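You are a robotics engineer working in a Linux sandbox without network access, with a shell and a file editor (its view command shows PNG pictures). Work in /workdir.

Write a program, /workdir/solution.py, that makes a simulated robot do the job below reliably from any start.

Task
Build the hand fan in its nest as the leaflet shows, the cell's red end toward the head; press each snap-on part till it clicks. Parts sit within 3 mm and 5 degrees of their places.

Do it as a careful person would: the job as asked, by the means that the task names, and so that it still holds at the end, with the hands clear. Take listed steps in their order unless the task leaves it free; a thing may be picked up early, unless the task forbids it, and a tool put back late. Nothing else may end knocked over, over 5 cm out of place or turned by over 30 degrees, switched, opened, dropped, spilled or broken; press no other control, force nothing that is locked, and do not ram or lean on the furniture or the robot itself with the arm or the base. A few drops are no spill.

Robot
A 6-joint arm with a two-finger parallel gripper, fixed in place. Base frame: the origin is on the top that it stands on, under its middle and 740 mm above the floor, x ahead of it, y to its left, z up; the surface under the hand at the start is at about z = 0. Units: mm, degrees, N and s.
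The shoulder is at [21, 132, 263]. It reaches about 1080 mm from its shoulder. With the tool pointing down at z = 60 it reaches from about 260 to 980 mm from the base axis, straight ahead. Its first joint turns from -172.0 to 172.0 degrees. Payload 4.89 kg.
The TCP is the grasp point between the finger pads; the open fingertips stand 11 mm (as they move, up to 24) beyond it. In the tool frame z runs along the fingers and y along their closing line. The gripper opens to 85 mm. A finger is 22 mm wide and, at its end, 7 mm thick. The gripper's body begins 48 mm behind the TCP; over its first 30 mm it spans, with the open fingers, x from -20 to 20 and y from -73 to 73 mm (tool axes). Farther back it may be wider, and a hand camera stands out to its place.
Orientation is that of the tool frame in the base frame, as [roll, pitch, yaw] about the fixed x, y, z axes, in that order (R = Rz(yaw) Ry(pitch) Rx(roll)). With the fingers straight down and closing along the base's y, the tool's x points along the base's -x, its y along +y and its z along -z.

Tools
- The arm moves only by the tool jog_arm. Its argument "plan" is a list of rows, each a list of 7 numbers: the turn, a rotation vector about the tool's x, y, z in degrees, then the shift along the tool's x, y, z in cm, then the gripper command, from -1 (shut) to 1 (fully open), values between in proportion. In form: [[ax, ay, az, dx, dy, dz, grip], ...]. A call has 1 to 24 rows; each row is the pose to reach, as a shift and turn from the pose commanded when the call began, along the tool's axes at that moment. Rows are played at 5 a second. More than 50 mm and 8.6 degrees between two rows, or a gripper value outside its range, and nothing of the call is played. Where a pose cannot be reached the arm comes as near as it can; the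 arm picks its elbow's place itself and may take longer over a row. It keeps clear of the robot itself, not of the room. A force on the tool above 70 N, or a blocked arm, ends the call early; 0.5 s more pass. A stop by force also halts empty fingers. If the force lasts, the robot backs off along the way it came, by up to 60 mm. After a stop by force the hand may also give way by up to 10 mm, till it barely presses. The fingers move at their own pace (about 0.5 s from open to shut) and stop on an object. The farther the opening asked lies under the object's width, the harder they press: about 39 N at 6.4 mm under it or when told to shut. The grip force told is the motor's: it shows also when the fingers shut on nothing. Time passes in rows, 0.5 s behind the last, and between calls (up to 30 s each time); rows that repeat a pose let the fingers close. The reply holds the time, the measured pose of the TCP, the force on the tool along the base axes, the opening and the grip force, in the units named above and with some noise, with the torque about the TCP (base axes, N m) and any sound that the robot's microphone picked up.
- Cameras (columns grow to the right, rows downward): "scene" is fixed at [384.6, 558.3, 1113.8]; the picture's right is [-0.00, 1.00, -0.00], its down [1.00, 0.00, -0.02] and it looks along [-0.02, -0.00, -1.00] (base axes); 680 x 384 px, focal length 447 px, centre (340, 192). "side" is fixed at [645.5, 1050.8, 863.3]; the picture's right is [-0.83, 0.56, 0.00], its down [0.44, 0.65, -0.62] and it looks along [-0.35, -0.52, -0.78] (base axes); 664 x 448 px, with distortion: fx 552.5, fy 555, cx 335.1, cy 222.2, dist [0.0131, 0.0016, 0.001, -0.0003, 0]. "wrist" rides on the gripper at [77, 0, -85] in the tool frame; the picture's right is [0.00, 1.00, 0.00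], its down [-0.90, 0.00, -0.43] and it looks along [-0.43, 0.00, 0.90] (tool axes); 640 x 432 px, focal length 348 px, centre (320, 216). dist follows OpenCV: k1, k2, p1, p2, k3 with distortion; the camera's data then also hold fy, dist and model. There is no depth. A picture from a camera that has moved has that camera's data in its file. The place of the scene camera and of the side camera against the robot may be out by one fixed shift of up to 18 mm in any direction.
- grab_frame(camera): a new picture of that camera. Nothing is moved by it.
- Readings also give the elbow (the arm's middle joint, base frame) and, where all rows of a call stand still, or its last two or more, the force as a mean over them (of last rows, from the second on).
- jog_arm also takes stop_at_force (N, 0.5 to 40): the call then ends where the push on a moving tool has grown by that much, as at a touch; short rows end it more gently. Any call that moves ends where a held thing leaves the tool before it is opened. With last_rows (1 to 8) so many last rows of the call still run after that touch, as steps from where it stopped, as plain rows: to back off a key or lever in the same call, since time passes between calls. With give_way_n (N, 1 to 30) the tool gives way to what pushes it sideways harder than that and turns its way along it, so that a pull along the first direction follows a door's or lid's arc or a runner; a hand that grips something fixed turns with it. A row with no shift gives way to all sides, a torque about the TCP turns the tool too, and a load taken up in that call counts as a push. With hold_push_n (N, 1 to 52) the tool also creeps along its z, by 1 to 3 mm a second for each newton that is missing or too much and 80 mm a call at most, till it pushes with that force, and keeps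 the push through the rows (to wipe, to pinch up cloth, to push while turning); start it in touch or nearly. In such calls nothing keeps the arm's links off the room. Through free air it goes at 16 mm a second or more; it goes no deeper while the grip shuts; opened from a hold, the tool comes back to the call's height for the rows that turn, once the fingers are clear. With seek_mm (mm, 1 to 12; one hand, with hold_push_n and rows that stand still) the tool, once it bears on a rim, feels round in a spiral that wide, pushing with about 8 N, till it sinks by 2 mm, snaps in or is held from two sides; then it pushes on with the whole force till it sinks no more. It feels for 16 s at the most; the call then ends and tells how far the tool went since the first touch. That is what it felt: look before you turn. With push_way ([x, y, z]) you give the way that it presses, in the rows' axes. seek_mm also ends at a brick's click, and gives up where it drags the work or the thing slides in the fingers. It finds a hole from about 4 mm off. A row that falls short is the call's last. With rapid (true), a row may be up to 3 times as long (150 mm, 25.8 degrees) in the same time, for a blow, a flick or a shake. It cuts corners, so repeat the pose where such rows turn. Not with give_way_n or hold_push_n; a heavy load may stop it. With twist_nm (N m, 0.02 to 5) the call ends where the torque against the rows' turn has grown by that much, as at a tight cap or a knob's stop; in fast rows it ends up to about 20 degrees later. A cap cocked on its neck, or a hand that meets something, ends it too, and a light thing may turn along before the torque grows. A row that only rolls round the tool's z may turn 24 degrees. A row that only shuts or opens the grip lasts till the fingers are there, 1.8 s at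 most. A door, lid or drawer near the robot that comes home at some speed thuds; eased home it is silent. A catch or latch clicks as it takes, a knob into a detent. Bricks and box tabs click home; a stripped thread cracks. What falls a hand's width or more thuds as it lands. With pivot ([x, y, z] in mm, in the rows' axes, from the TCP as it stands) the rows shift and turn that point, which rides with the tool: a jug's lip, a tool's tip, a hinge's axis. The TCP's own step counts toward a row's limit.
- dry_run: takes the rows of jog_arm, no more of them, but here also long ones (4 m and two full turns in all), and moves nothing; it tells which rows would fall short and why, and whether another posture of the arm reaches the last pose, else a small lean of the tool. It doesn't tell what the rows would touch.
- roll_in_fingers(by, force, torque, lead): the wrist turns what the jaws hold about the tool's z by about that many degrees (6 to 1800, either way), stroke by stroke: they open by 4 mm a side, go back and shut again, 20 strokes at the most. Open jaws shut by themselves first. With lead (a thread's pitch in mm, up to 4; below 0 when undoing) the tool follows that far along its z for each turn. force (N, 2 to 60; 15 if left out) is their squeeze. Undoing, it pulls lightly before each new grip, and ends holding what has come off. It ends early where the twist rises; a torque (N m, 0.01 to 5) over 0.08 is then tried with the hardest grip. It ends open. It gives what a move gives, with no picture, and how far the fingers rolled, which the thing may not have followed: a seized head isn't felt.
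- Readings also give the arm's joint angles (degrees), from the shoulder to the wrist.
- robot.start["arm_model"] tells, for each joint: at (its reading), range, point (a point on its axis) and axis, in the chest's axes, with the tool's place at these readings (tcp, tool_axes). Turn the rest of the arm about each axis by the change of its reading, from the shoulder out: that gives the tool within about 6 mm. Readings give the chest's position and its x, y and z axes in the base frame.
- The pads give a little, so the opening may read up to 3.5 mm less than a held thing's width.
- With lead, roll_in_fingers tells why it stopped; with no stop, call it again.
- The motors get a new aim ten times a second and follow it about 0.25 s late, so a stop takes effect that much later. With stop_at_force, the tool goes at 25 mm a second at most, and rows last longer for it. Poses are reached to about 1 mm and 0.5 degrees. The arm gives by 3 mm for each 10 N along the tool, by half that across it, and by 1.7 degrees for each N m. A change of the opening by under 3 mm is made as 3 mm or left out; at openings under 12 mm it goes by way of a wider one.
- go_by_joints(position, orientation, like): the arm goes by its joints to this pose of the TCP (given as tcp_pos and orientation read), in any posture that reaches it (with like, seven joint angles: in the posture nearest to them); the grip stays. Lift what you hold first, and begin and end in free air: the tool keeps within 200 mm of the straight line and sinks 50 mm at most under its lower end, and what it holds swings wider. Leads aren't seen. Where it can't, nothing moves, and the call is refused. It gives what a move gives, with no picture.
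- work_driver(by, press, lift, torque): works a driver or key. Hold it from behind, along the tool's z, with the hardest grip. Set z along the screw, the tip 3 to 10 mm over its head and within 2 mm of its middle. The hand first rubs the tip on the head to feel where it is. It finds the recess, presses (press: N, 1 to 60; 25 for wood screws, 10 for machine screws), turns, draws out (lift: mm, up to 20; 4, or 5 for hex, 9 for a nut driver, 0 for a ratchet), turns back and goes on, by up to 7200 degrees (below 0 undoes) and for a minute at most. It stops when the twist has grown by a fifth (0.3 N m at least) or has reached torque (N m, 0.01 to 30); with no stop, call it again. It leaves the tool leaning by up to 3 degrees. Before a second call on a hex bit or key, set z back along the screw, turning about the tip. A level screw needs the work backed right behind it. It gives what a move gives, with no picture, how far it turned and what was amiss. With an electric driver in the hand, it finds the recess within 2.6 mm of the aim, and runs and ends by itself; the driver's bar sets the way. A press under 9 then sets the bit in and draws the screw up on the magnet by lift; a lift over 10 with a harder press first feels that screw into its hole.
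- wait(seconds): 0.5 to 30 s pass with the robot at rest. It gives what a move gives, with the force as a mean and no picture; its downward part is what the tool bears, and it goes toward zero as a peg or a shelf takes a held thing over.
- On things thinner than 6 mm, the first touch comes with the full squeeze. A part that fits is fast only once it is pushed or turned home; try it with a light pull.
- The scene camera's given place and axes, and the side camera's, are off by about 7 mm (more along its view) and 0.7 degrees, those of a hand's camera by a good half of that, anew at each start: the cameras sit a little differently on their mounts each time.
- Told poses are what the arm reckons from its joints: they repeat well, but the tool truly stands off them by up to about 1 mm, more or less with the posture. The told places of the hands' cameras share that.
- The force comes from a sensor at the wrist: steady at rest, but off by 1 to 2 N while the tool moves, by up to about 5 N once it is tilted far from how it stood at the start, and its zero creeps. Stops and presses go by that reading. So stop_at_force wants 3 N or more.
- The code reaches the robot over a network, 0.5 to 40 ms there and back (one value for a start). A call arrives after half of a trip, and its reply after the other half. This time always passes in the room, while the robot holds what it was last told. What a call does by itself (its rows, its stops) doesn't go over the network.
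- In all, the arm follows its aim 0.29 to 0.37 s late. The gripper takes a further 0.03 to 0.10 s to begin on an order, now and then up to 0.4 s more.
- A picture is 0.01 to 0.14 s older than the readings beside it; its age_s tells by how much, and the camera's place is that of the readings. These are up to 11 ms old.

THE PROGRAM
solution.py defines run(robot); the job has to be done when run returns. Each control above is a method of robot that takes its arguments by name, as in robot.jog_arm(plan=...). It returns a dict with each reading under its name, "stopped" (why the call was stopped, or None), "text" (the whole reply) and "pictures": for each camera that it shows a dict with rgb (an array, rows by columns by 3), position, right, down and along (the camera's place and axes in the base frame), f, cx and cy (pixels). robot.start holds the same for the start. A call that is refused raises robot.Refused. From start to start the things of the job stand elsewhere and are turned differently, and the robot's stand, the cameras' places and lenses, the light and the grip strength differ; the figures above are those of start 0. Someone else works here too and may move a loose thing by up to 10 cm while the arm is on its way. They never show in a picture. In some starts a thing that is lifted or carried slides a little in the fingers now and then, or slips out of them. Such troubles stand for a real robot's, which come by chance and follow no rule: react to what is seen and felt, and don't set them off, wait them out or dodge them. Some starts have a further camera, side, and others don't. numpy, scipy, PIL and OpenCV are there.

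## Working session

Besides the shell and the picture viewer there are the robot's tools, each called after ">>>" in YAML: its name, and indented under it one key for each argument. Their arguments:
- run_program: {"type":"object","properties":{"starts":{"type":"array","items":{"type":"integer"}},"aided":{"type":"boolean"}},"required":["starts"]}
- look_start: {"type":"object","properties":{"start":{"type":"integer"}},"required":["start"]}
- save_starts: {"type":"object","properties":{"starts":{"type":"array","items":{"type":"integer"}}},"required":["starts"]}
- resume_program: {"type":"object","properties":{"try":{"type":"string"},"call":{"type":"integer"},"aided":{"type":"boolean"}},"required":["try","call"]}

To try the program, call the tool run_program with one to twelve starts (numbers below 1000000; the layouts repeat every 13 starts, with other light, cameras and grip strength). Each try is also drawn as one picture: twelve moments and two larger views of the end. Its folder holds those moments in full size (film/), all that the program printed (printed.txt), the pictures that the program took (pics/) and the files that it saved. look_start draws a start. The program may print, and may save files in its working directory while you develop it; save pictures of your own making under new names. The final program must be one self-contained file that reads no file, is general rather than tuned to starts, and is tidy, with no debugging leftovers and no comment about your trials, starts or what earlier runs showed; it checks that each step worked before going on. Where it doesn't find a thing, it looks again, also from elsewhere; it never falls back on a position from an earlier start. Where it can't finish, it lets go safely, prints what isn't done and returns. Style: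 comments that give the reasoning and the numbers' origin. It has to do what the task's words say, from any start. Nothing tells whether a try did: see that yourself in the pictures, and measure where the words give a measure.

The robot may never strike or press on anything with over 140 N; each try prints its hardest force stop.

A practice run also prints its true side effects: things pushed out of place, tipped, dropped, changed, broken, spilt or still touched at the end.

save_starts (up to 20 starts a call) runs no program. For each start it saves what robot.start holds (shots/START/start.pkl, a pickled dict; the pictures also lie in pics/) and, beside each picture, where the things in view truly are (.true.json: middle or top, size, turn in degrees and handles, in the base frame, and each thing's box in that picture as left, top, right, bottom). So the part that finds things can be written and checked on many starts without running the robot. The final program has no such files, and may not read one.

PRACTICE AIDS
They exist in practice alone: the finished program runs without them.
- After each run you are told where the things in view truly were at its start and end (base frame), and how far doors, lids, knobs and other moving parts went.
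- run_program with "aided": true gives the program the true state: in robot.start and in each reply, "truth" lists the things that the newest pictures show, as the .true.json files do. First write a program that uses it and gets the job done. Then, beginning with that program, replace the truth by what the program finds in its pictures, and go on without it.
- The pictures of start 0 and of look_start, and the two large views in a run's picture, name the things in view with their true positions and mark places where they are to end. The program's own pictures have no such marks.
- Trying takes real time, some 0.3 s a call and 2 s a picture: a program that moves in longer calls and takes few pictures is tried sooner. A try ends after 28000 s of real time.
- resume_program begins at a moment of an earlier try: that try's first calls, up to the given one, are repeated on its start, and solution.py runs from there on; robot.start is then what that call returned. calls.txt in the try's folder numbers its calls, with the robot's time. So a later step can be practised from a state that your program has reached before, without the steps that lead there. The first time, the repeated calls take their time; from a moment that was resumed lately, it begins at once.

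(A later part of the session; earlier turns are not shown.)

```bash
cd /workdir && cat src/f_room.py src/g_find.py
```

```text
# ---------------------------------------------------------------- keeping clear

def skin(corners, spacing):
    """Points all over the surface of the corners' convex hull."""
    points = []
    for triangle in corners[ConvexHull(corners).simplices]:
        n = int(np.ceil(norm(triangle - np.roll(triangle, 1, axis=0), axis=1).max() / spacing))
        points += [np.array([i, j, n - i - j]) @ triangle / n for i in range(n + 1) for j in range(n + 1 - i)]
    points = np.array(points)
    return points[np.unique((points / (0.6 * spacing)).round(), axis=0, return_index=True)[1]]


# Behind the fingers, in the tool frame: the gripper's body, the wrist sensor, and the camera on its bracket.
BODY = np.vstack([skin(corners, 14) for corners in
                  (box(-20, 20, -73, 73, -78, -48), cylinder(48, -200, -78), box(30, 98, -21, 21, -130, -65))])
# The arm's housings reach some 65 mm from their centres; their upper halves can meet nothing that the lower miss.
HOUSING = np.array([65 * (np.cos(dip) * heading(a) - np.sin(dip) * Z)
                    for a in range(0, 360, 30) for dip in (0, 0.5, 1, 1.5)])


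@functools.cache
def hand_points(gap):
    """Points on the hand, in the tool frame."""
    return np.vstack([BODY] + [np.vstack([corners, skin(corners, 8)]) for corners in finger_boxes(gap)])


class Room:
    """What is known to stand on the bench."""

    def __init__(self, linkage):
        self.linkage = linkage
        self.things = {'stand': (STAND, shift())}  # name: (shape, pose)

    def __getitem__(self, name):
        return self.things[name][1]

    def bodies(self, names):
        return [body for name in names if name in self.things for body in self.things[name][0].placed(self[name])]

    def floor(self, place):
        """The height of what a thing would lie on at a place: the bench, or the plate of a fixture."""
        for name in {'nest', 'rest', 'holder'} & set(self.things):
            plate, point = self.things[name][0].bodies[0], apply(inv(self[name]), place)
            if (plate.min(0) < point)[:2].all() and (point < plate.max(0))[:2].all():
                return plate[:, 2].max()
        return 0

    def beside_nest(self, place):
        """How far a place is from the nest's plate."""
        plate, point = NEST.bodies[0], apply(inv(self['nest']), place)
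        return norm((point - np.clip(point, plate.min(0), plate.max(0)))[:2])

    def relief(self, margin, without=()):
        """A map of heights, with all things widened by the margin."""
        heights = np.full(MAP, -1, np.float32)  # the fingertips may brush the bare bench
        bodies = self.bodies(name for name in self.things if name not in without)
        for body in sorted(bodies, key=lambda body: body[:, 2].max()):
            cv2.fillConvexPoly(heights, cv2.convexHull(cells(body)), body[:, 2].max() + 1)
        return cv2.dilate(heights, disc(margin))

    def free_places(self, near):
        """Places on the bench that are clear all round and easy to reach, the nearest first."""
        places = apply(self['nest'], list(itertools.product(range(-380, 1, 30), range(-480, 481, 30), [0])))
        column, row = cells(places).T
        reach = norm((places - self.linkage.origin)[:, :2], axis=1)
        places = places[(self.relief(50)[row, column] < 0) & (reach > 400) & (reach < 780)]
        return places[np.argsort(norm(places - near, axis=1))]

    def robot_points(self, T, hand):
        joints = self.linkage.solve(T)[1]
        centres = np.vstack([joints, np.linspace(joints[1], joints[2], 6)[1:-1]])
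        return np.vstack([apply(T, hand), (centres[:, None] + HOUSING).reshape(-1, 3)])

    def lift(self, T, hand, relief):
        """How far the tool would have to rise from T for the hand and the arm to clear the relief."""
        points = self.robot_points(T, hand)
        column, row = cells(points).T
        return (relief[row, column] - points[:, 2]).max()

    def overhang(self, T, hand):
        """How far the robot stands out toward the walls, which are just past the bench's back and right edges."""
        if self.linkage.margin(T) < 0:
            return np.inf
        if 'nest' not in self.things:
            return 0
        # The nest is bolted square to the bench, 350 mm from the one edge and 640 mm from the other.
        x, y, _ = apply(inv(self['nest']), self.robot_points(T, hand)).T
        return max(0, x.max() - 330, -640 - y.min())

    def fits(self, T, hand, relief, rise=0):
        """Whether the tool can stand at T, and rise from there."""
        return (self.overhang(T, hand) == 0 and self.lift(T, hand, relief) <= 0
                and self.overhang(shift(z=rise) @ T, hand) == 0)

    def route(self, stops, hand, pace):
        """Rows through the stops: straight up, round the base low over whatever is in the way, and straight down."""
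        way = stops[:1] + [T for P, Q in zip(stops, stops[1:]) for T in self.linkage.swing(P, Q)]
        if pace < 1:  # a load is kept low
            way = [shift(z=min(stop[2, 3] for stop in stops) - T[2, 3]) @ T for T in way]
        if not all(map(self.linkage.solve, way)):
            return None
        # Passing 12 mm over at least 20 mm also clears any small part that is no longer where it was seen.
        relief = np.maximum(self.relief(18), 20) + 12
        level = np.array([T[2, 3] for T in way])
        needed = level + [max(0, self.lift(T, hand, relief)) for T in way]
        # The arm cuts corners, so it climbs a row early, comes down a row late and pauses at both ends.
        blocked = np.pad(np.where(needed > level, needed, 0), 1)
        needed = np.max([needed, blocked[:-2], blocked[2:]], axis=0)
        way = [shift(z=z) @ T for z, T in zip(needed - level, way)]
        overhangs = [self.overhang(T, hand) for T in way]
        if max(overhangs) == np.inf or max(overhangs) > overhangs[0] + 10:
            return None
        way = [stops[0], way[0], *way, way[-1], stops[-1]]
        return [T for P, Q in zip(way, way[1:]) for T in between(P, Q, 48 * pace, 8.3 * pace ** 0.5)]

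# ---------------------------------------------------------------- finding things

def nest_candidates(view):
    """Rough poses of the nest, best first: where a pale plate with a dark ring and two dark bars matches the map."""
    shown = view.plan(np.ones(view.size[::-1]), 15)[::2, ::2] > 0.99
    pale = np.sqrt(view.plan(view.rgb.min(2), 15))[::2, ::2]
    pale[~shown] = np.median(pale[shown])
    ticks = np.arange(-160, 161, 2 * MESH)
    grid = np.dstack([*np.meshgrid(ticks, ticks), np.zeros((len(ticks),) * 2)])
    yaws, scores = range(0, 360, 5), []
    for yaw in yaws:
        x, y, _ = np.moveaxis(apply(shift(-62.5) @ turn(Z, -yaw), grid), 2, 0)
        r = np.hypot(x, y)
        dark = ((r > 35) & (r < 50)) | ((abs(x + 60) < 7) & (abs(y) < 18)) | ((abs(x + 128) < 7) & (abs(y) < 28))
        plate = (abs(x + 62.5) < 122.5) & (abs(y) < 65) & ~dark
        # The ring gets three times the weight, so that it counts about as much as the outline.
        weight = (abs(x + 62.5) < 140) * (abs(y) < 83) * (1 + 2 * (r < 60))
        weight = weight / weight.sum()
        pattern = plate - (weight * plate).sum()
        variance = cv2.filter2D(pale ** 2, -1, weight) - cv2.filter2D(pale, -1, weight) ** 2
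        scores.append(cv2.filter2D(pale, -1, weight * pattern)
                      / np.sqrt((np.maximum(variance, 0) + 1) * (weight * pattern ** 2).sum()))
    best, which = np.max(scores, axis=0), np.argmax(scores, axis=0)
    # Other things correlate by 0.5 at the most.
    peaks = np.argwhere((best == cv2.dilate(best, np.ones((31, 31)))) & shown & (best > 0.52))
    return [flat(2 * MESH * peak[::-1] - EXTENT, yaws[which[tuple(peak)]]) @ shift(62.5)
            for peak in sorted(peaks, key=lambda peak: -best[tuple(peak)])]


def mosaic(views, colour, z, known):
    """A map of how much each place at the height z shows the colour, where the known bodies do not hide it."""
    weights = [view.clarity * ~view.silhouette(known) for view in views]
    total = sum(view.plan(weight * view.colours[colour], z) for view, weight in zip(views, weights))
    return total / (sum(view.plan(weight, z) for view, weight in zip(views, weights)) + 1e-4)


def coloured(look, T):
    """The bodies of a thing at the pose T that have its colour."""
    return look.shape.placed(T) if look.patch is None else [apply(T, look.patch)]


def candidates(patches, look):
    """Level poses at which the thing's footprint has the colour and the band around it has not, with their scores."""
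    size = int(norm(look.shape.corners, axis=1).max() / MESH) + 8
    x, y, width, height = cv2.boundingRect(cv2.dilate((patches > 0.5).astype(np.uint8), np.ones((21, 21))))
    if not width:
        return []
    patches = patches[y:y + height, x:x + width]
    yaws, scores = range(0, look.period or 1, 12), []
    for yaw in yaws:
        footprint = np.zeros((2 * size + 1,) * 2, np.float32)
        for body in coloured(look, turn(Z, yaw) @ look.lying):
            cv2.fillConvexPoly(footprint, cv2.convexHull((body[:, :2] / MESH + size).round().astype(np.int32)), 1)
        band = cv2.dilate(footprint, disc(10)) - cv2.dilate(footprint, disc(2))
        scores.append(cv2.filter2D(patches, -1, footprint / footprint.sum() - band / band.sum(),
                                   borderType=cv2.BORDER_CONSTANT))
    best, which = np.max(scores, axis=0), np.argmax(scores, axis=0)
    peaks = np.argwhere((best == cv2.dilate(best, np.ones((17, 17)))) & (best > 0.25))
    return [(best[tuple(peak)], flat(MESH * (peak[::-1] + (x, y)) - EXTENT, yaws[which[tuple(peak)]]))
            for peak in sorted(peaks, key=lambda peak: -best[tuple(peak)])]


def best_views(views, shape, T):
    """The one or two views that show most of the shape from nearest by."""
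    def quality(view):
        corners = view.project(apply(T, shape.corners))
        columns, rows = corners[view.inside(corners)].astype(int).T
        return (view.clarity[rows, columns] ** 0.3).sum() / norm(at(view.camera) - at(T))

    views = sorted(views, key=quality, reverse=True)[:2]
    return [view for view in views if quality(view) >= 0.4 * quality(views[0])]


def measure(views, look, T, radius, swivel):
    """Fits a thing that lies within a radius and a swivel of the pose T; gives its pose and the support."""
    F = T @ inv(look.lying)
    yaws = range(-swivel, swivel + 1, 3) if look.period else (0,)
    heights, _, pitches = ((-play, 0, play) if play > 1 else (0,) for play in look.play)
    guesses = [F @ turn(Z, yaw) @ shift(z=z) @ turn(Y, pitch) @ look.lying
               for yaw in yaws for z in heights for pitch in pitches]
    freedom = (4, 4, *look.play, 4 * bool(look.period))
    fits = [refine(views, look.shape, S, freedom, (4, 3, 2, 1.5), S @ inv(look.lying))
            for S in search(views[:1], look.shape, guesses, lattice(radius, 0.8))[:len(heights) + len(pitches) - 1]]
    return max(fits, key=lambda fit: fit[1], default=(T, 0))


def end_for_end(look, T):
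    middle = pose(apply(T, look.shape.middle))
    return middle @ turn(Z, 180) @ inv(middle) @ T


def identify(views, look, F):
    """Fits a thing at a candidate's level pose, whose colour patch does not tell which end is which."""
    views = best_views(views, look.shape, F @ look.lying)
    if look.shape is CELL:
        return measure(views, look, F @ look.lying, 6, 180)
    ends = [F @ look.lying, end_for_end(look, F @ look.lying)][:1 + (look.period == 360)]
    return max((measure(views, look, T, 10, 12) for T in ends), key=lambda fit: fit[1])


def attitudes(look):
    """All the ways in which a thing may be turned, 15 degrees apart, or 12 mm at the ends of a long thing."""
    step = min(15, int(700 / look.shape.radius))
    spins = [turn(Y, -90)] if look.shape is CELL else [turn(Z, spin) for spin in range(0, look.period or 1, step)]
    return [turn(Z, yaw) @ turn(Y, tilt) @ spin for tilt in range(0, look.tumble + 1, step) for spin in spins
            for yaw in np.linspace(0, 360, max(1, round(360 / step * np.sin(np.radians(tilt)))), endpoint=False)]


def evidence(views, shape, T):
    """The number of the shape's edge points that show, less half the number of those that should and do not."""
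    total = 0
    for view in views:
        _, pixels, normals = view.outline(shape, T)
        if len(pixels):
            shows = abs(view.nearest_edges(pixels, normals, 1.5)) < 1
            total += len(distinct(pixels[shows])) - len(distinct(pixels[~shows])) / 2
    return total


def measure_fallen(views, masks, look, places, anchor):
    """Fits a thing that may lie any way up, with its anchor point at that of the places which the masks show best."""
    shape, places = look.shape, places.reshape(-1, 3)
    size = shape.radius * views[0].focal[0] / views[0].camera[2, 3]  # in pixels
    votes = np.zeros(len(places))
    for view, mask in zip(views, masks):
        pixels = view.project(places)
        columns, rows = pixels[view.inside(pixels)].round().astype(int).T
        votes[view.inside(pixels)] += cv2.GaussianBlur(mask.astype(np.float32), (0, 0), size / 3)[rows, columns] ** 0.5
    if votes.max() < 0.2 * len(views):
        return shift(), 0
    guesses = [pose(places[votes.argmax()]) @ R @ pose(-anchor) for R in attitudes(look)]
    step = 1.5 + shape.radius / 25
    guesses = search(views, shape, guesses, lattice(5 * step, step, 6 * step), 1 + size / 25)[:60]
    freedom = (5, 5, 5, 10 * (shape is not CELL), 10, 10 * bool(look.period))

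    def best(guesses):
        guesses = search(views, shape, guesses, lattice(4, 1, 4), 1 + size / 60)[:30]
        fits = [refine(views, shape, T, freedom, (7, 5, 3, 2, 1.5), T @ pose(shape.middle)) for T in guesses]
        return max(fits, key=lambda fit: evidence(views, shape, fit[0]))[0]

    # Many a part has nearly the same outline when it is turned over or end for end.
    T = best(guesses)
    T = best([T] + [shift(z=z) @ T @ pose(shape.middle) @ turn(axis, 180) @ pose(-shape.middle)
                    for axis in (X, Y, Z) for z in (-5, 0, 5)])
    return refine(views, shape, T, freedom, (2, 1.5), T @ pose(shape.middle))
```

```bash
cd /workdir && cat src/h_job.py
```

```text
def gaze(place, yaw, height):
    """The upright tool pose that puts the camera this high over a place, in the finger-free part of its picture."""
    return flat(place, yaw) @ shift(0.27 * height - CAMERA[0, 3], 0, height + CAMERA[2, 3]) @ DOWN


class Surveyor:
    """Takes the hand camera about and keeps the room's list of things up to date."""

    def __init__(self, robot):
        self.robot, self.arm = robot, Arm(robot)
        self.room = Room(self.arm.linkage)
        self.mount = np.eye(4)
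        self.loose = list(LOOKS)  # the things that lie about
        self.looks = dict(LOOKS)  # how each of them lies now
        self.lost = {}  # name: where a thing was when it went missing
        self.stations = []  # the tool poses from which the nest is watched,
        self.earlier = {}  # and the views from there after the last step that worked, by the station's number

    def look(self):
        picture = self.robot.grab_frame(camera='wrist')['pictures']['wrist']
        return View(picture, self.mount, at(self.arm.pose), self.arm.gap)

    def hand(self):
        return hand_points(round(max(self.arm.gap, self.arm.opening)))

    def pace(self):
        return 1

    def reach(self, T, onward=(), via=()):
        """Goes to T, by way of via if it can, if the robot can get there and on through the onward poses."""
        hand, here, linkage = self.hand(), self.arm.goal, self.arm.linkage
        for stops in ([here, *via, T], [here, T], [here, linkage.at_ease(here), linkage.at_ease(T), T]):
            rows = all(map(linkage.solve, stops)) and self.room.route(stops, hand, self.pace())
            if rows and self.arm.accepts([*rows, *onward]):
                self.arm.follow(rows)
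                return True
        return False

    def go(self, *targets, via=lambda T: ()):
        """Goes to the first of the poses that the robot can get to, and gives its number."""
        for number, T in enumerate(targets):
            if self.reach(T, via=via(T)):
                return number
        raise Trouble('no way leads there')

    def view_from(self, place, yaws, height):
        hand, relief = self.hand(), self.room.relief(20)
        self.go(*[T for T in (gaze(place, yaw, height) for yaw in yaws) if self.room.fits(T, hand, relief)])
        return self.look()

    def views_round(self, place, yaw, height):
        """Yields views of a place from one side after the other, as far as the arm gets there."""
        self.arm.opening = WIDEST
        for side in (180, 90, 270, 0):
            with contextlib.suppress(Trouble):
                yield self.view_from(place, yaw + side + np.array([0, 20, -20]), height)

    def watch_nest(self):
        self.arm.opening = WIDEST
        views = {number: self.look() for number, T in self.stations if self.reach(T)}
        self.stations.reverse()  # the next round begins where this one ended
        return views

    def find_nest(self):
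        # With the camera 420 mm up, the fingers pass over all things, of which the leaflet is the highest.
        self.arm.move(flat(at(self.arm.goal), bearing(self.arm.goal[:3, 0]), 335) @ DOWN)
        pictures, origin = self.robot.start['pictures'], self.arm.linkage.origin
        for aside in (-30, 30, 0, None):
            for N in (N for name in ('scene', 'wrist') for N in nest_candidates(View(pictures[name]))[:2]):
                self.room.things['nest'] = NEST, N
                view = self.view_from(at(N), bearing(N[:3, 0]) + np.array([180, 160, 200, 135, 225]), 420)
                N = search([view], NEST, [N @ turn(Z, d) for d in range(-6, 7, 2)], lattice(50, 1.5))[0]
                N, support = refine([view], NEST, N, (5, 5, 4, 0, 0, 3))
                if support > 0.4:
                    self.room.things['nest'] = NEST, flat(at(N), bearing(N[:3, 0]))
                    return view
                del self.room.things['nest']
            if aside is not None:
                # The arm may be hiding the nest. The scene camera hangs over the bench, so there is room near it.
                angle = bearing(pictures['scene']['position'] - origin) + aside
                self.go(gaze(origin + 500 * heading(angle), angle + 180, 420))
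                pictures = {name: self.robot.grab_frame(camera=name)['pictures'][name] for name in ('scene', 'wrist')}
        raise Trouble('the nest is not to be seen')

    def find_leaflet(self, view):
        guesses = [self.room['nest'] @ shift(110, y) @ turn(Z, yaw) for y in range(-210, 211, 70)
                   for yaw in range(-12, 13)]
        L, support = refine([view], LEAFLET, search([view], LEAFLET, guesses, lattice(70, 2))[0], (5, 5, 0, 0, 0, 3))
        self.room.things['leaflet'] = LEAFLET, L

    def calibrate(self, first):
        """Finds how the hand camera truly sits: only then do views of the nest from all sides agree."""
        N = self.room['nest']
        views = [first, *self.views_round(apply(N, (-50, 0, 0)), bearing(N[:3, 0]), 200)]
        guesses = [shift(z=z) @ N for z in range(-18, 19, 3)]
        seen = [refine([view], NEST, search([view], NEST, guesses, lattice(24, 1))[0], (5, 5, 5, 0.5, 0.5, 3), (5, 3, 2))[0]
                for view in views]
        # The camera's told place is off by some 4 mm and 0.5 degrees.
        N, support = refine(views, NEST, N, (5, 5, 0, 0, 0, 3), (2, 3, 2, 1.5), None, (4, 4, 7, 0.5, 0.5, 0.5), seen)
        if support < 0.6:
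            raise Trouble('the views of the nest do not agree')
        self.room.things['nest'] = NEST, N
        self.mount = inv(first.told) @ first.camera
        self.earlier = dict(enumerate(views[1:]))
        self.stations = sorted(((number, view.hand) for number, view in self.earlier.items()),
                               key=lambda station: self.arm.linkage.solve(station[1])[0][5])
        return views

    def overviews(self, height):
        """Pictures that between them show all of the bench in front of the leaflet, as far as the arm reaches."""
        N, linkage = self.room['nest'], self.arm.linkage
        places = apply(N, list(itertools.product(range(-430, 140, 40), range(-500, 501, 40), [0])))
        radii = norm((places - linkage.origin)[:, :2], axis=1)
        places = places[(radii > 130) & (radii < 1050)]
        hand, relief = self.hand(), self.room.relief(20)
        stations = [gaze(place, yaw, height) for place in places[::3] for yaw in range(0, 360, 45)]
        stations = [T for T in stations if norm((at(T) - linkage.origin)[:2]) > 370 and linkage.margin(T) > 5
                    and self.room.fits(T, hand, relief)]
        # The fingers leave the picture free down to a little under its middle; a border keeps whole parts inside.
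        lens = View(self.robot.start['pictures']['wrist'])
        pixels = np.array([lens.project(places, T @ CAMERA) for T in stations])
        shows = lens.inside(pixels, 35) & (pixels[..., 1] < lens.centre[1] + 0.13 * lens.focal[1])
        views, unseen = [], np.ones(len(places), bool)
        while (shows & unseen).sum(1).max() > 4:
            travel = [norm(at(T) - at(self.arm.goal)) + 2 * apart(T, self.arm.goal)[1] for T in stations]
            best = np.argsort(np.divide(travel, 60) - (shows & unseen).sum(1) - 99 * (shows & unseen).any(1))[:12]
            unseen &= ~shows[best[self.go(*(stations[k] for k in best))]]
            views.append(self.look())
        return views

    def lookalikes(self, name):
        """The bodies of the known things whose colour could be taken for this thing's."""
        alike = [other for other, look in LOOKS.items() if other in ('shell', 'cell') or look.colour == LOOKS[name].colour]
        return self.room.bodies(['leaflet', 'nest', 'fan', *alike])

    def patches(self, name, views):
        """Scores and level poses of the best four patches on the bench that have about the thing's colour and size."""
        look, found = LOOKS[name], []
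        for score, F in candidates(mosaic(views, look.colour, look.height, self.lookalikes(name)), look):
            x, y, _ = apply(inv(self.room['nest']), at(F))
            if -480 < x < 250 and abs(y) < 620:
                found.append((score, shift(z=self.room.floor(at(F)) * (look.tumble > 90)) @ F))
        return found[:4]

    def enter(self, name, T, look=None):
        self.looks[name] = look or LOOKS[name]
        self.room.things[name] = LOOKS[name].shape, T
        self.lost.pop(name, None)

    def lose(self, name):
        self.lost[name] = at(self.room.things.pop(name)[1]) * (1, 1, 0)

    def find_all(self, names, views):
        """Looks for things that lie as they usually do, the larger ones first."""
        for name in names:
            self.room.things.pop(name, None)
        for name in names:
            fits = [(score, *identify(views, LOOKS[name], F)) for score, F in self.patches(name, views)]
            score, T, support = max(fits, key=lambda fit: fit[0] * fit[2], default=(0, None, 0))
            if score * support > 0.2:
                self.enter(name, T)

    def survey(self):
        view = self.find_nest()
        self.find_leaflet(view)
        views = self.calibrate(view)
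        self.find_leaflet(view)
        self.find_all(self.loose, views + self.overviews(360))

    def on_bench(self, name, views):
        """Yields fits for the patches in the views, each made from three sides close by."""
        look = LOOKS[name]
        anchor = look.shape.middle if look.patch is None else look.patch.mean(0)
        for _, F in self.patches(name, views)[:3]:
            place = apply(F @ look.lying, anchor)
            yaw, height = bearing(place - self.arm.linkage.origin), 160 + look.shape.radius
            close = list(itertools.islice(self.views_round(place, yaw, height), 3))
            if close:
                masks = [view.colours[look.colour] * ~view.silhouette(self.lookalikes(name)) for view in close]
                yield measure_fallen(close, masks, look, place + lattice(21, 3, 9), anchor)

    def in_nest(self, name):
        """Yields a fit for what is new on the nest and the fan. Pale on pale, a part shows only as a change."""
        views = {number: view for number, view in self.watch_nest().items() if number in self.earlier}
        masks = [view.changes(self.earlier[number]) for number, view in views.items()]
        for view, mask in zip(views.values(), masks):
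            view.keep(mask > 0.3)
        places = apply(self.room['nest'], list(itertools.product(range(-195, 70, 3), range(-75, 76, 3), range(10, 75, 3))))
        if views:
            yield measure_fallen(list(views.values()), masks, LOOKS[name], places, LOOKS[name].shape.middle)

    def sightings(self, name):
        """Yields fits for a missing thing: from around its last place, then from all over the bench."""
        place = self.lost.get(name)
        if place is not None:
            beside = self.room.beside_nest(place)
            if beside < 15:
                yield from self.in_nest(name)
            views = self.views_round(place, bearing(place - self.arm.linkage.origin), 330)
            yield from self.on_bench(name, list(itertools.islice(views, 3)))
            if 15 <= beside < 200:
                yield from self.in_nest(name)
        for height in (330, 260):
            views = self.overviews(height)
            self.find_all([other for other in self.loose if other != name and self.looks[other] is LOOKS[other]], views)
            yield from self.on_bench(name, views)

    def locate(self, name):
        """Makes sure that the room has the thing, and notes how it lies."""
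        if name in self.room.things:
            return
        look, fits = LOOKS[name], [(None, 0)]
        for fit in self.sightings(name):
            fits.append(fit)
            # Right fits show half of their edges or more, false ones up to 0.4.
            if fit[1] > 0.5:
                break
        T, support = max(fits, key=lambda fit: fit[1])
        if support < 0.38:
            raise Missing(f'the {name} is nowhere to be seen')
        F = T @ inv(look.lying)
        level = flat(at(F), bearing(F[:3, 0]), self.room.floor(at(F)) * (look.tumble > 0))
        distance, angle = apart(F, level)
        if distance < 3 and angle < 8:
            self.enter(name, level @ look.lying)
        else:
            lying = inv(flat(apply(T, look.shape.middle), 0)) @ T
            self.enter(name, T, look._replace(colour=None, period=360, lying=lying, play=(0.5, 1, 1)))

    def fallen(self, name):
        return self.looks[name].colour is None

    def stands(self, name):
        """Whether this is the board, standing in the holder's slot."""
        return self.looks[name] is STANDING_BOARD

    def sight(self, name, view, radius, swivel):
        """Measures a loose thing anew from close by."""
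        look, T = self.looks[name], self.room[name]
        if self.stands(name):
            # It leans in the slot by a few degrees.
            H = self.sight('holder', view, radius, 3)
            foot = min((H @ slot for slot in SLOTS), key=lambda foot: apart(foot, T)[1])
            T = search([view], look.shape, [foot @ turn(Y, pitch) for pitch in range(-8, 9, 2)], lattice(0, 1))[0]
            T, support = refine([view], look.shape, T, (0.2, 2, 0.1, 0, 5, 2), (4, 3, 2, 1.5))
        else:
            if name == 'holder' and 'cell' in self.room.things:
                view.hide(*self.room.things['cell'])
            T, support = measure([view], look, T, radius, swivel)
            if name in ('board', 'cover') and not self.fallen(name):
                # From far above, their two ends look much the same.
                other, better = measure([view], look, end_for_end(look, T), 4, 3)
                if better > max(0.6, support + 0.1):
                    self.enter(name, other)
                    raise Trouble(f'the {name} lies the other way round')
        if support < 0.3 if self.fallen(name) else support < 0.4 or view.tint(coloured(look, T), look.colour) < 0.3:
            self.lose(name)
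            raise Trouble(f'the {name} is no longer where it was seen')
        self.enter(name, T, look)
        return T
```

```bash
cd /workdir && cat src/i_hand.py
```

```text
# ---------------------------------------------------------------- picking up and setting down

Grip = collections.namedtuple('Grip', 'tool width')  # the tool's pose in the part's frame, and what the pads hold
PLAY = 14  # the fingers come down 7 mm from each side of a part


def grip_at(x, tips, width, yaw, lean=0, lying=shift()):
    """Fingers at the place x of a part, their ends at the height tips, leaning toward the camera's side."""
    # The more the 22 mm wide fingers lean, the nearer to their lower corner the place has to be for them to cover it.
    corner = np.clip(lean / 3.5, -11, 11)
    tips += (11 - abs(corner)) * abs(np.sin(np.radians(lean)))
    tool = shift(x, 0, tips) @ turn(Z, yaw) @ turn(Y, lean) @ shift(-corner, 0, reach_of_tips(width)) @ DOWN
    return Grip(inv(lying) @ tool, width)


def upright_grips(name):
    """The grips with which a part can be fitted, best first: the camera sees most when it looks toward the head."""
    x, tips, width = PARTS[name][:3]
    if name == 'shell':
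        return [grip_at(x + along, tips + up, width, yaw, lean)
                for yaw in (0, 180) for lean in (0, 8, -8) for up in (0, 4) for along in (0, 15, -20)]
    return [grip_at(x, tips, width, yaw) for yaw in ((180, 0) if LOOKS[name].period == 360 else range(0, 360, 15))]


def carrying_grips(name):
    """The grips that will do for moving a part on the bench, the most upright first."""
    x, tips, width = PARTS[name][:3]
    ways, lying = [(x, tips, width, yaw) for yaw in (0, 180)], shift()
    if name == 'board':
        ways, lying = [(0, 1.2, (26, 20)[k % 2], 90 * k) for k in range(4)], LOOKS[name].lying
    elif name == 'tail':
        ways += [(-11.75, 2, 23.5, yaw) for yaw in (90, -90)]
    elif LOOKS[name].period < 360:
        ways = [(x, tips, width, yaw) for yaw in range(0, 360, 30)]
    return [grip_at(*way, lean, lying) for lean in sorted(range(-55, 56, 5), key=abs) for way in ways]


def fallen_grips(name, T):
    """Grips for a part at any pose T, first those that come from its upper side, for they can set it upright."""
    look, ranked = LOOKS[name], []
    solids = [faces(body) for body in look.shape.bodies]
    for P, width in PINCHES[name]:
        across = (T @ P)[:3, 1]
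        if abs(across[2]) > 0.5:
            continue
        ahead = unit(np.cross(across, Z))
        F = inv(T) @ pose(at(T @ P), np.c_[ahead, across, np.cross(ahead, across)])
        hand = hand_points(min(WIDEST, round(width + PLAY)))
        for depth, yaw, lean in itertools.product((6, 3.5, 1.5), (0, 180), range(-60, 41, 10)):
            tool = F @ grip_at(0, -depth, width, yaw, lean).tool
            # On their way down, neither the fingers nor the palm may meet the part itself.
            points = np.vstack([apply(tool, hand) + height * T[2, :3] for height in (0, 6, 12, 18)])
            points = points[norm(points - look.shape.middle, axis=1) < look.shape.radius + 2]
            if not any(((points @ planes[:, :3].T + planes[:, 3]).max(1) < 1).any() for planes in solids):
                slant = np.degrees(np.arccos(np.clip(-(look.lying @ tool)[2, 2], -1, 1)))
                rank = max(slant, 20) + 0.3 * abs(lean) + 60 * abs(across[2]) + 40 / depth + width / 4
                ranked.append((rank, Grip(tool, width)))
    return [grip for _, grip in sorted(ranked, key=lambda item: item[0])]


def postures(name, held, width):
    """Poses over a level frame in which to let go of a part that is held askew, best first.

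    The hand cannot lean far enough to set every part upright, and need not: a part that is let go with its middle
    over its underside tips onto that. Failing this, it is left on its side, to be taken again.
    """
    look, hand, ranked = LOOKS[name], hand_points(min(WIDEST, round(width + 7))), []
    for lean, roll in itertools.product(range(-70, 46, 5), range(-30, 31, 10)):
        W = turn(Y, lean) @ turn(X, roll) @ DOWN
        corners, middle = apply(W @ held, look.shape.corners), apply(W @ held, look.shape.middle)
        lowest = corners[corners[:, 2].argmin()]
        rise = max(-lowest[2], 0.5 - apply(W, hand)[:, 2].min())
        up = (W @ held @ inv(look.lying))[:3, 2]
        tilt = np.degrees(np.arccos(min(1, up[2])))
        rights_itself = tilt < 10 or tilt < 90 and (lowest - middle)[:2] @ unit(up[:2]) > 1
        rank = middle[2] + rise + 2 * (lowest[2] + rise) + (tilt / 20 if rights_itself else 100 + abs(tilt - 90) / 2)
        ranked.append((rank, shift(-middle[0], -middle[1], rise) @ W @ held))
    return [S for _, S in sorted(ranked, key=lambda item: item[0])[:40:3]]


class Handler(Surveyor):
    def __init__(self, robot):
        super().__init__(robot)
        self.load = None  # the name of the part in the fingers,
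        self.held = None  # its pose in the tool frame,
        self.width = None  # its width between the pads,
        self.askew = False  # and whether it had fallen or has slid, so that it has to be set down before it is fitted
        self.failed = []  # tool poses at which the fingers met something or got no hold

    def hand(self):
        load = LOOKS[self.load].shape.placed(self.held) if self.load else []
        return np.vstack([super().hand(), *(skin(body, 10) for body in load)])

    def pace(self):
        """Parts are carried at 100 mm a second, so that one that slips out is not flung."""
        return 0.42 if self.load else 1

    def holding(self):
        """Empty fingers come to the opening asked; a part stops them 10 mm short of it, less what the pads give."""
        return self.arm.gap > self.arm.opening + 3

    def roomy(self, grips, T, reliefs):
        """Those of the grips for which the robot has room at a part's pose T; those with most room come first."""
        ranks = []
        for grip in grips:
            G, hand = T @ grip.tool, hand_points(min(WIDEST, round(grip.width + PLAY)))
            ease = self.arm.linkage.margin(G)
            room = sum(self.room.fits(G, hand, relief, 40) for relief in reliefs) if ease > 1 else 0
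            fresh = not any(np.less(apart(G, other), (4, 15)).all() for other in self.failed)
            ranks.append(room and room + (ease > 12) + 3 * fresh)
        return [grips[k] for k in np.argsort(np.negative(ranks), kind='stable') if ranks[k]]

    def reliefs(self, name):
        """Reliefs with an ample and with a tight margin, without the part and the holder that offers it."""
        without = [name, 'holder'] if name == 'cell' or self.stands(name) else [name]
        return [self.room.relief(margin, without) for margin in (8, 2)]

    def take(self, name, grips):
        """Picks a part up with the first of the grips that the robot can get to; False if there is none."""
        arm, period, T = self.arm, self.looks[name].period, self.room[name]
        for tool, width in self.roomy(grips, T, self.reliefs(name))[:40]:
            arm.opening = width + PLAY
            if self.reach(shift(z=40) @ T @ tool, [T @ tool]):
                break
        else:
            return False
        G, T = T @ tool, self.sight(name, self.look(), 9, 36 if period < 360 else 12)
        if period < 360:
            tool = inv(T) @ pose(at(T) - at(G @ inv(tool))) @ G  # a round part may have any turn in the hand
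        arm.move(shift(z=32) @ T @ tool)
        arm.feel((T @ tool)[2, 3], 4)
        self.failed.append(T @ tool)
        if arm.pose[2, 3] > (T @ tool)[2, 3] + 2:
            self.lose(name)
            raise Trouble(f'the fingers met something over the {name}')
        # The part may have been moved while the hand came down.
        T = self.sight(name, self.look(), 4, 3)
        miss = six_of(inv(T @ tool) @ arm.pose)
        if norm(miss[:2]) > 3:
            raise Trouble(f'the {name} is not in the middle of the fingers')
        arm.grip(width - 10)
        self.lose(name)
        # The thin shell gives by 5 mm in the grip, the pads by up to 3.5 mm.
        expected = -(8 if name == 'shell' else 3.5) < arm.gap - width < 1.2
        if not self.holding() or not (expected or self.fallen(name)):
            raise Trouble(f'the fingers did not get hold of the {name}')
        self.failed.pop()
        # The pads centre the part between them, but leave it as it was along them.
        self.load, self.held, self.width = name, shift(-miss[0], 0, -miss[2]) @ inv(tool), max(width, arm.gap)
        self.askew = self.fallen(name)
        arm.rise(15)
        return True

    def in_hand(self, view):
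        """Measures how the load sits in the fingers."""
        shape, pads = LOOKS[self.load].shape, view.hand @ shift(z=20)
        # The thin shell gives in the grip, and all of it gets narrower.
        squash = np.diag([1, self.arm.gap / self.width if shape is SHELL else 1, 1, 1])
        gripped = view.hand @ self.held @ squash
        # One picture hardly tells the distance of a small part, so that is taken from where the part was gripped.
        freedom = (3, 1, 2, 1, 3, 2) if shape is SHELL else (1.5, 0.5, 0.15, 0.3, 2 if shape is BOARD else 0.5, 1)
        T, support = refine([view], shape, gripped, freedom, (5, 3, 2, 1.5), pads)
        # For the same reason a slide can be seen, across the line of sight, but not measured well enough to fit by.
        sight = pads @ turn(Y, -36)
        slides = [sight @ shift(x) @ turn(Y, pitch) @ inv(sight) @ gripped for x in range(-6, 7) for pitch in range(-12, 13, 2)]
        slid, better = refine([view], shape, search([view], shape, slides, lattice(0, 1), 1)[0], (1, 0.5, 0.15, 0.3, 2, 1),
                              (3, 2, 1.5), sight)
        self.askew = support < 0.35 or better > support + 0.12
        self.held = inv(view.hand) @ (slid if self.askew else T) @ inv(squash)
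        if self.askew or not self.holding():
            raise Trouble(f'the {self.load} has slid in the fingers')
        view.hide(shape, T)

    def let_go(self):
        """Opens just enough to free the load, and leaves upward."""
        self.arm.ease()
        self.lost[self.load], self.load = at(self.arm.goal @ self.held) * (1, 1, 0), None
        self.arm.grip(self.width + 7)
        self.arm.rise(35)

    def layings(self):
        """Yields poses of the load on free places of the bench, from one that is near by and little turned on."""
        look, origin, now = LOOKS[self.load], self.arm.linkage.origin, self.arm.goal
        relief, outline = self.room.relief(25), np.vstack([skin(body, 20) for body in look.shape.bodies])
        for S in postures(self.load, self.held, self.width) if self.askew else [look.lying]:
            for place in self.room.free_places(at(now))[::2]:
                # Turned along with the arm at first, for then the hand leans the same way to the base as now.
                swing = bearing(place - origin) - bearing(at(now) - origin)
                swing += bearing(now[:3, 1]) - bearing((S @ inv(self.held))[:3, 1])
                for T in (flat(place, swing + yaw) @ S for yaw in sorted(range(-150, 181, 30), key=abs)):
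                    column, row = cells(apply(T, outline)).T
                    if (relief[row, column] < 0).all():
                        yield T

    def put_aside(self, suits=lambda T: True):
        """Sets the load down on the bench, in a pose that suits."""
        name, arm, touched = self.load, self.arm, []
        hand, relief = hand_points(min(WIDEST, round(self.width + 7))), self.room.relief(25)
        for T in self.layings():
            W = T @ inv(self.held)
            if (all(norm(at(T) - place) > 50 for place in touched) and arm.linkage.margin(W) > 8
                    and self.room.fits(W, hand, relief, 40) and suits(T) and self.reach(shift(z=28) @ W, [W])):
                arm.feel(W[2, 3] - 10, 2)
                if arm.pose[2, 3] < W[2, 3] + 10:
                    self.let_go()
                    if not self.askew:
                        self.enter(name, T)
                    return
                touched.append(at(T))
                arm.rise(20)
        raise Trouble(f'there is no room to set the {name} down')

    def take_suited(self, name, grips):
        """Picks a part up with one of the grips, having first moved it if it lies too near, too far or hemmed in."""
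        if not grips:
            raise Trouble(f'there is no room to fit the {name}')
        if self.take(name, grips):
            return
        reliefs = self.reliefs(name)[:1]
        if self.looks[name] is LOOKS[name] and self.take(name, carrying_grips(name)):
            self.put_aside(lambda T: self.roomy(grips, T, reliefs))
            if self.take(name, grips):
                return
        raise Trouble(f'the hand cannot get at the {name}')
```

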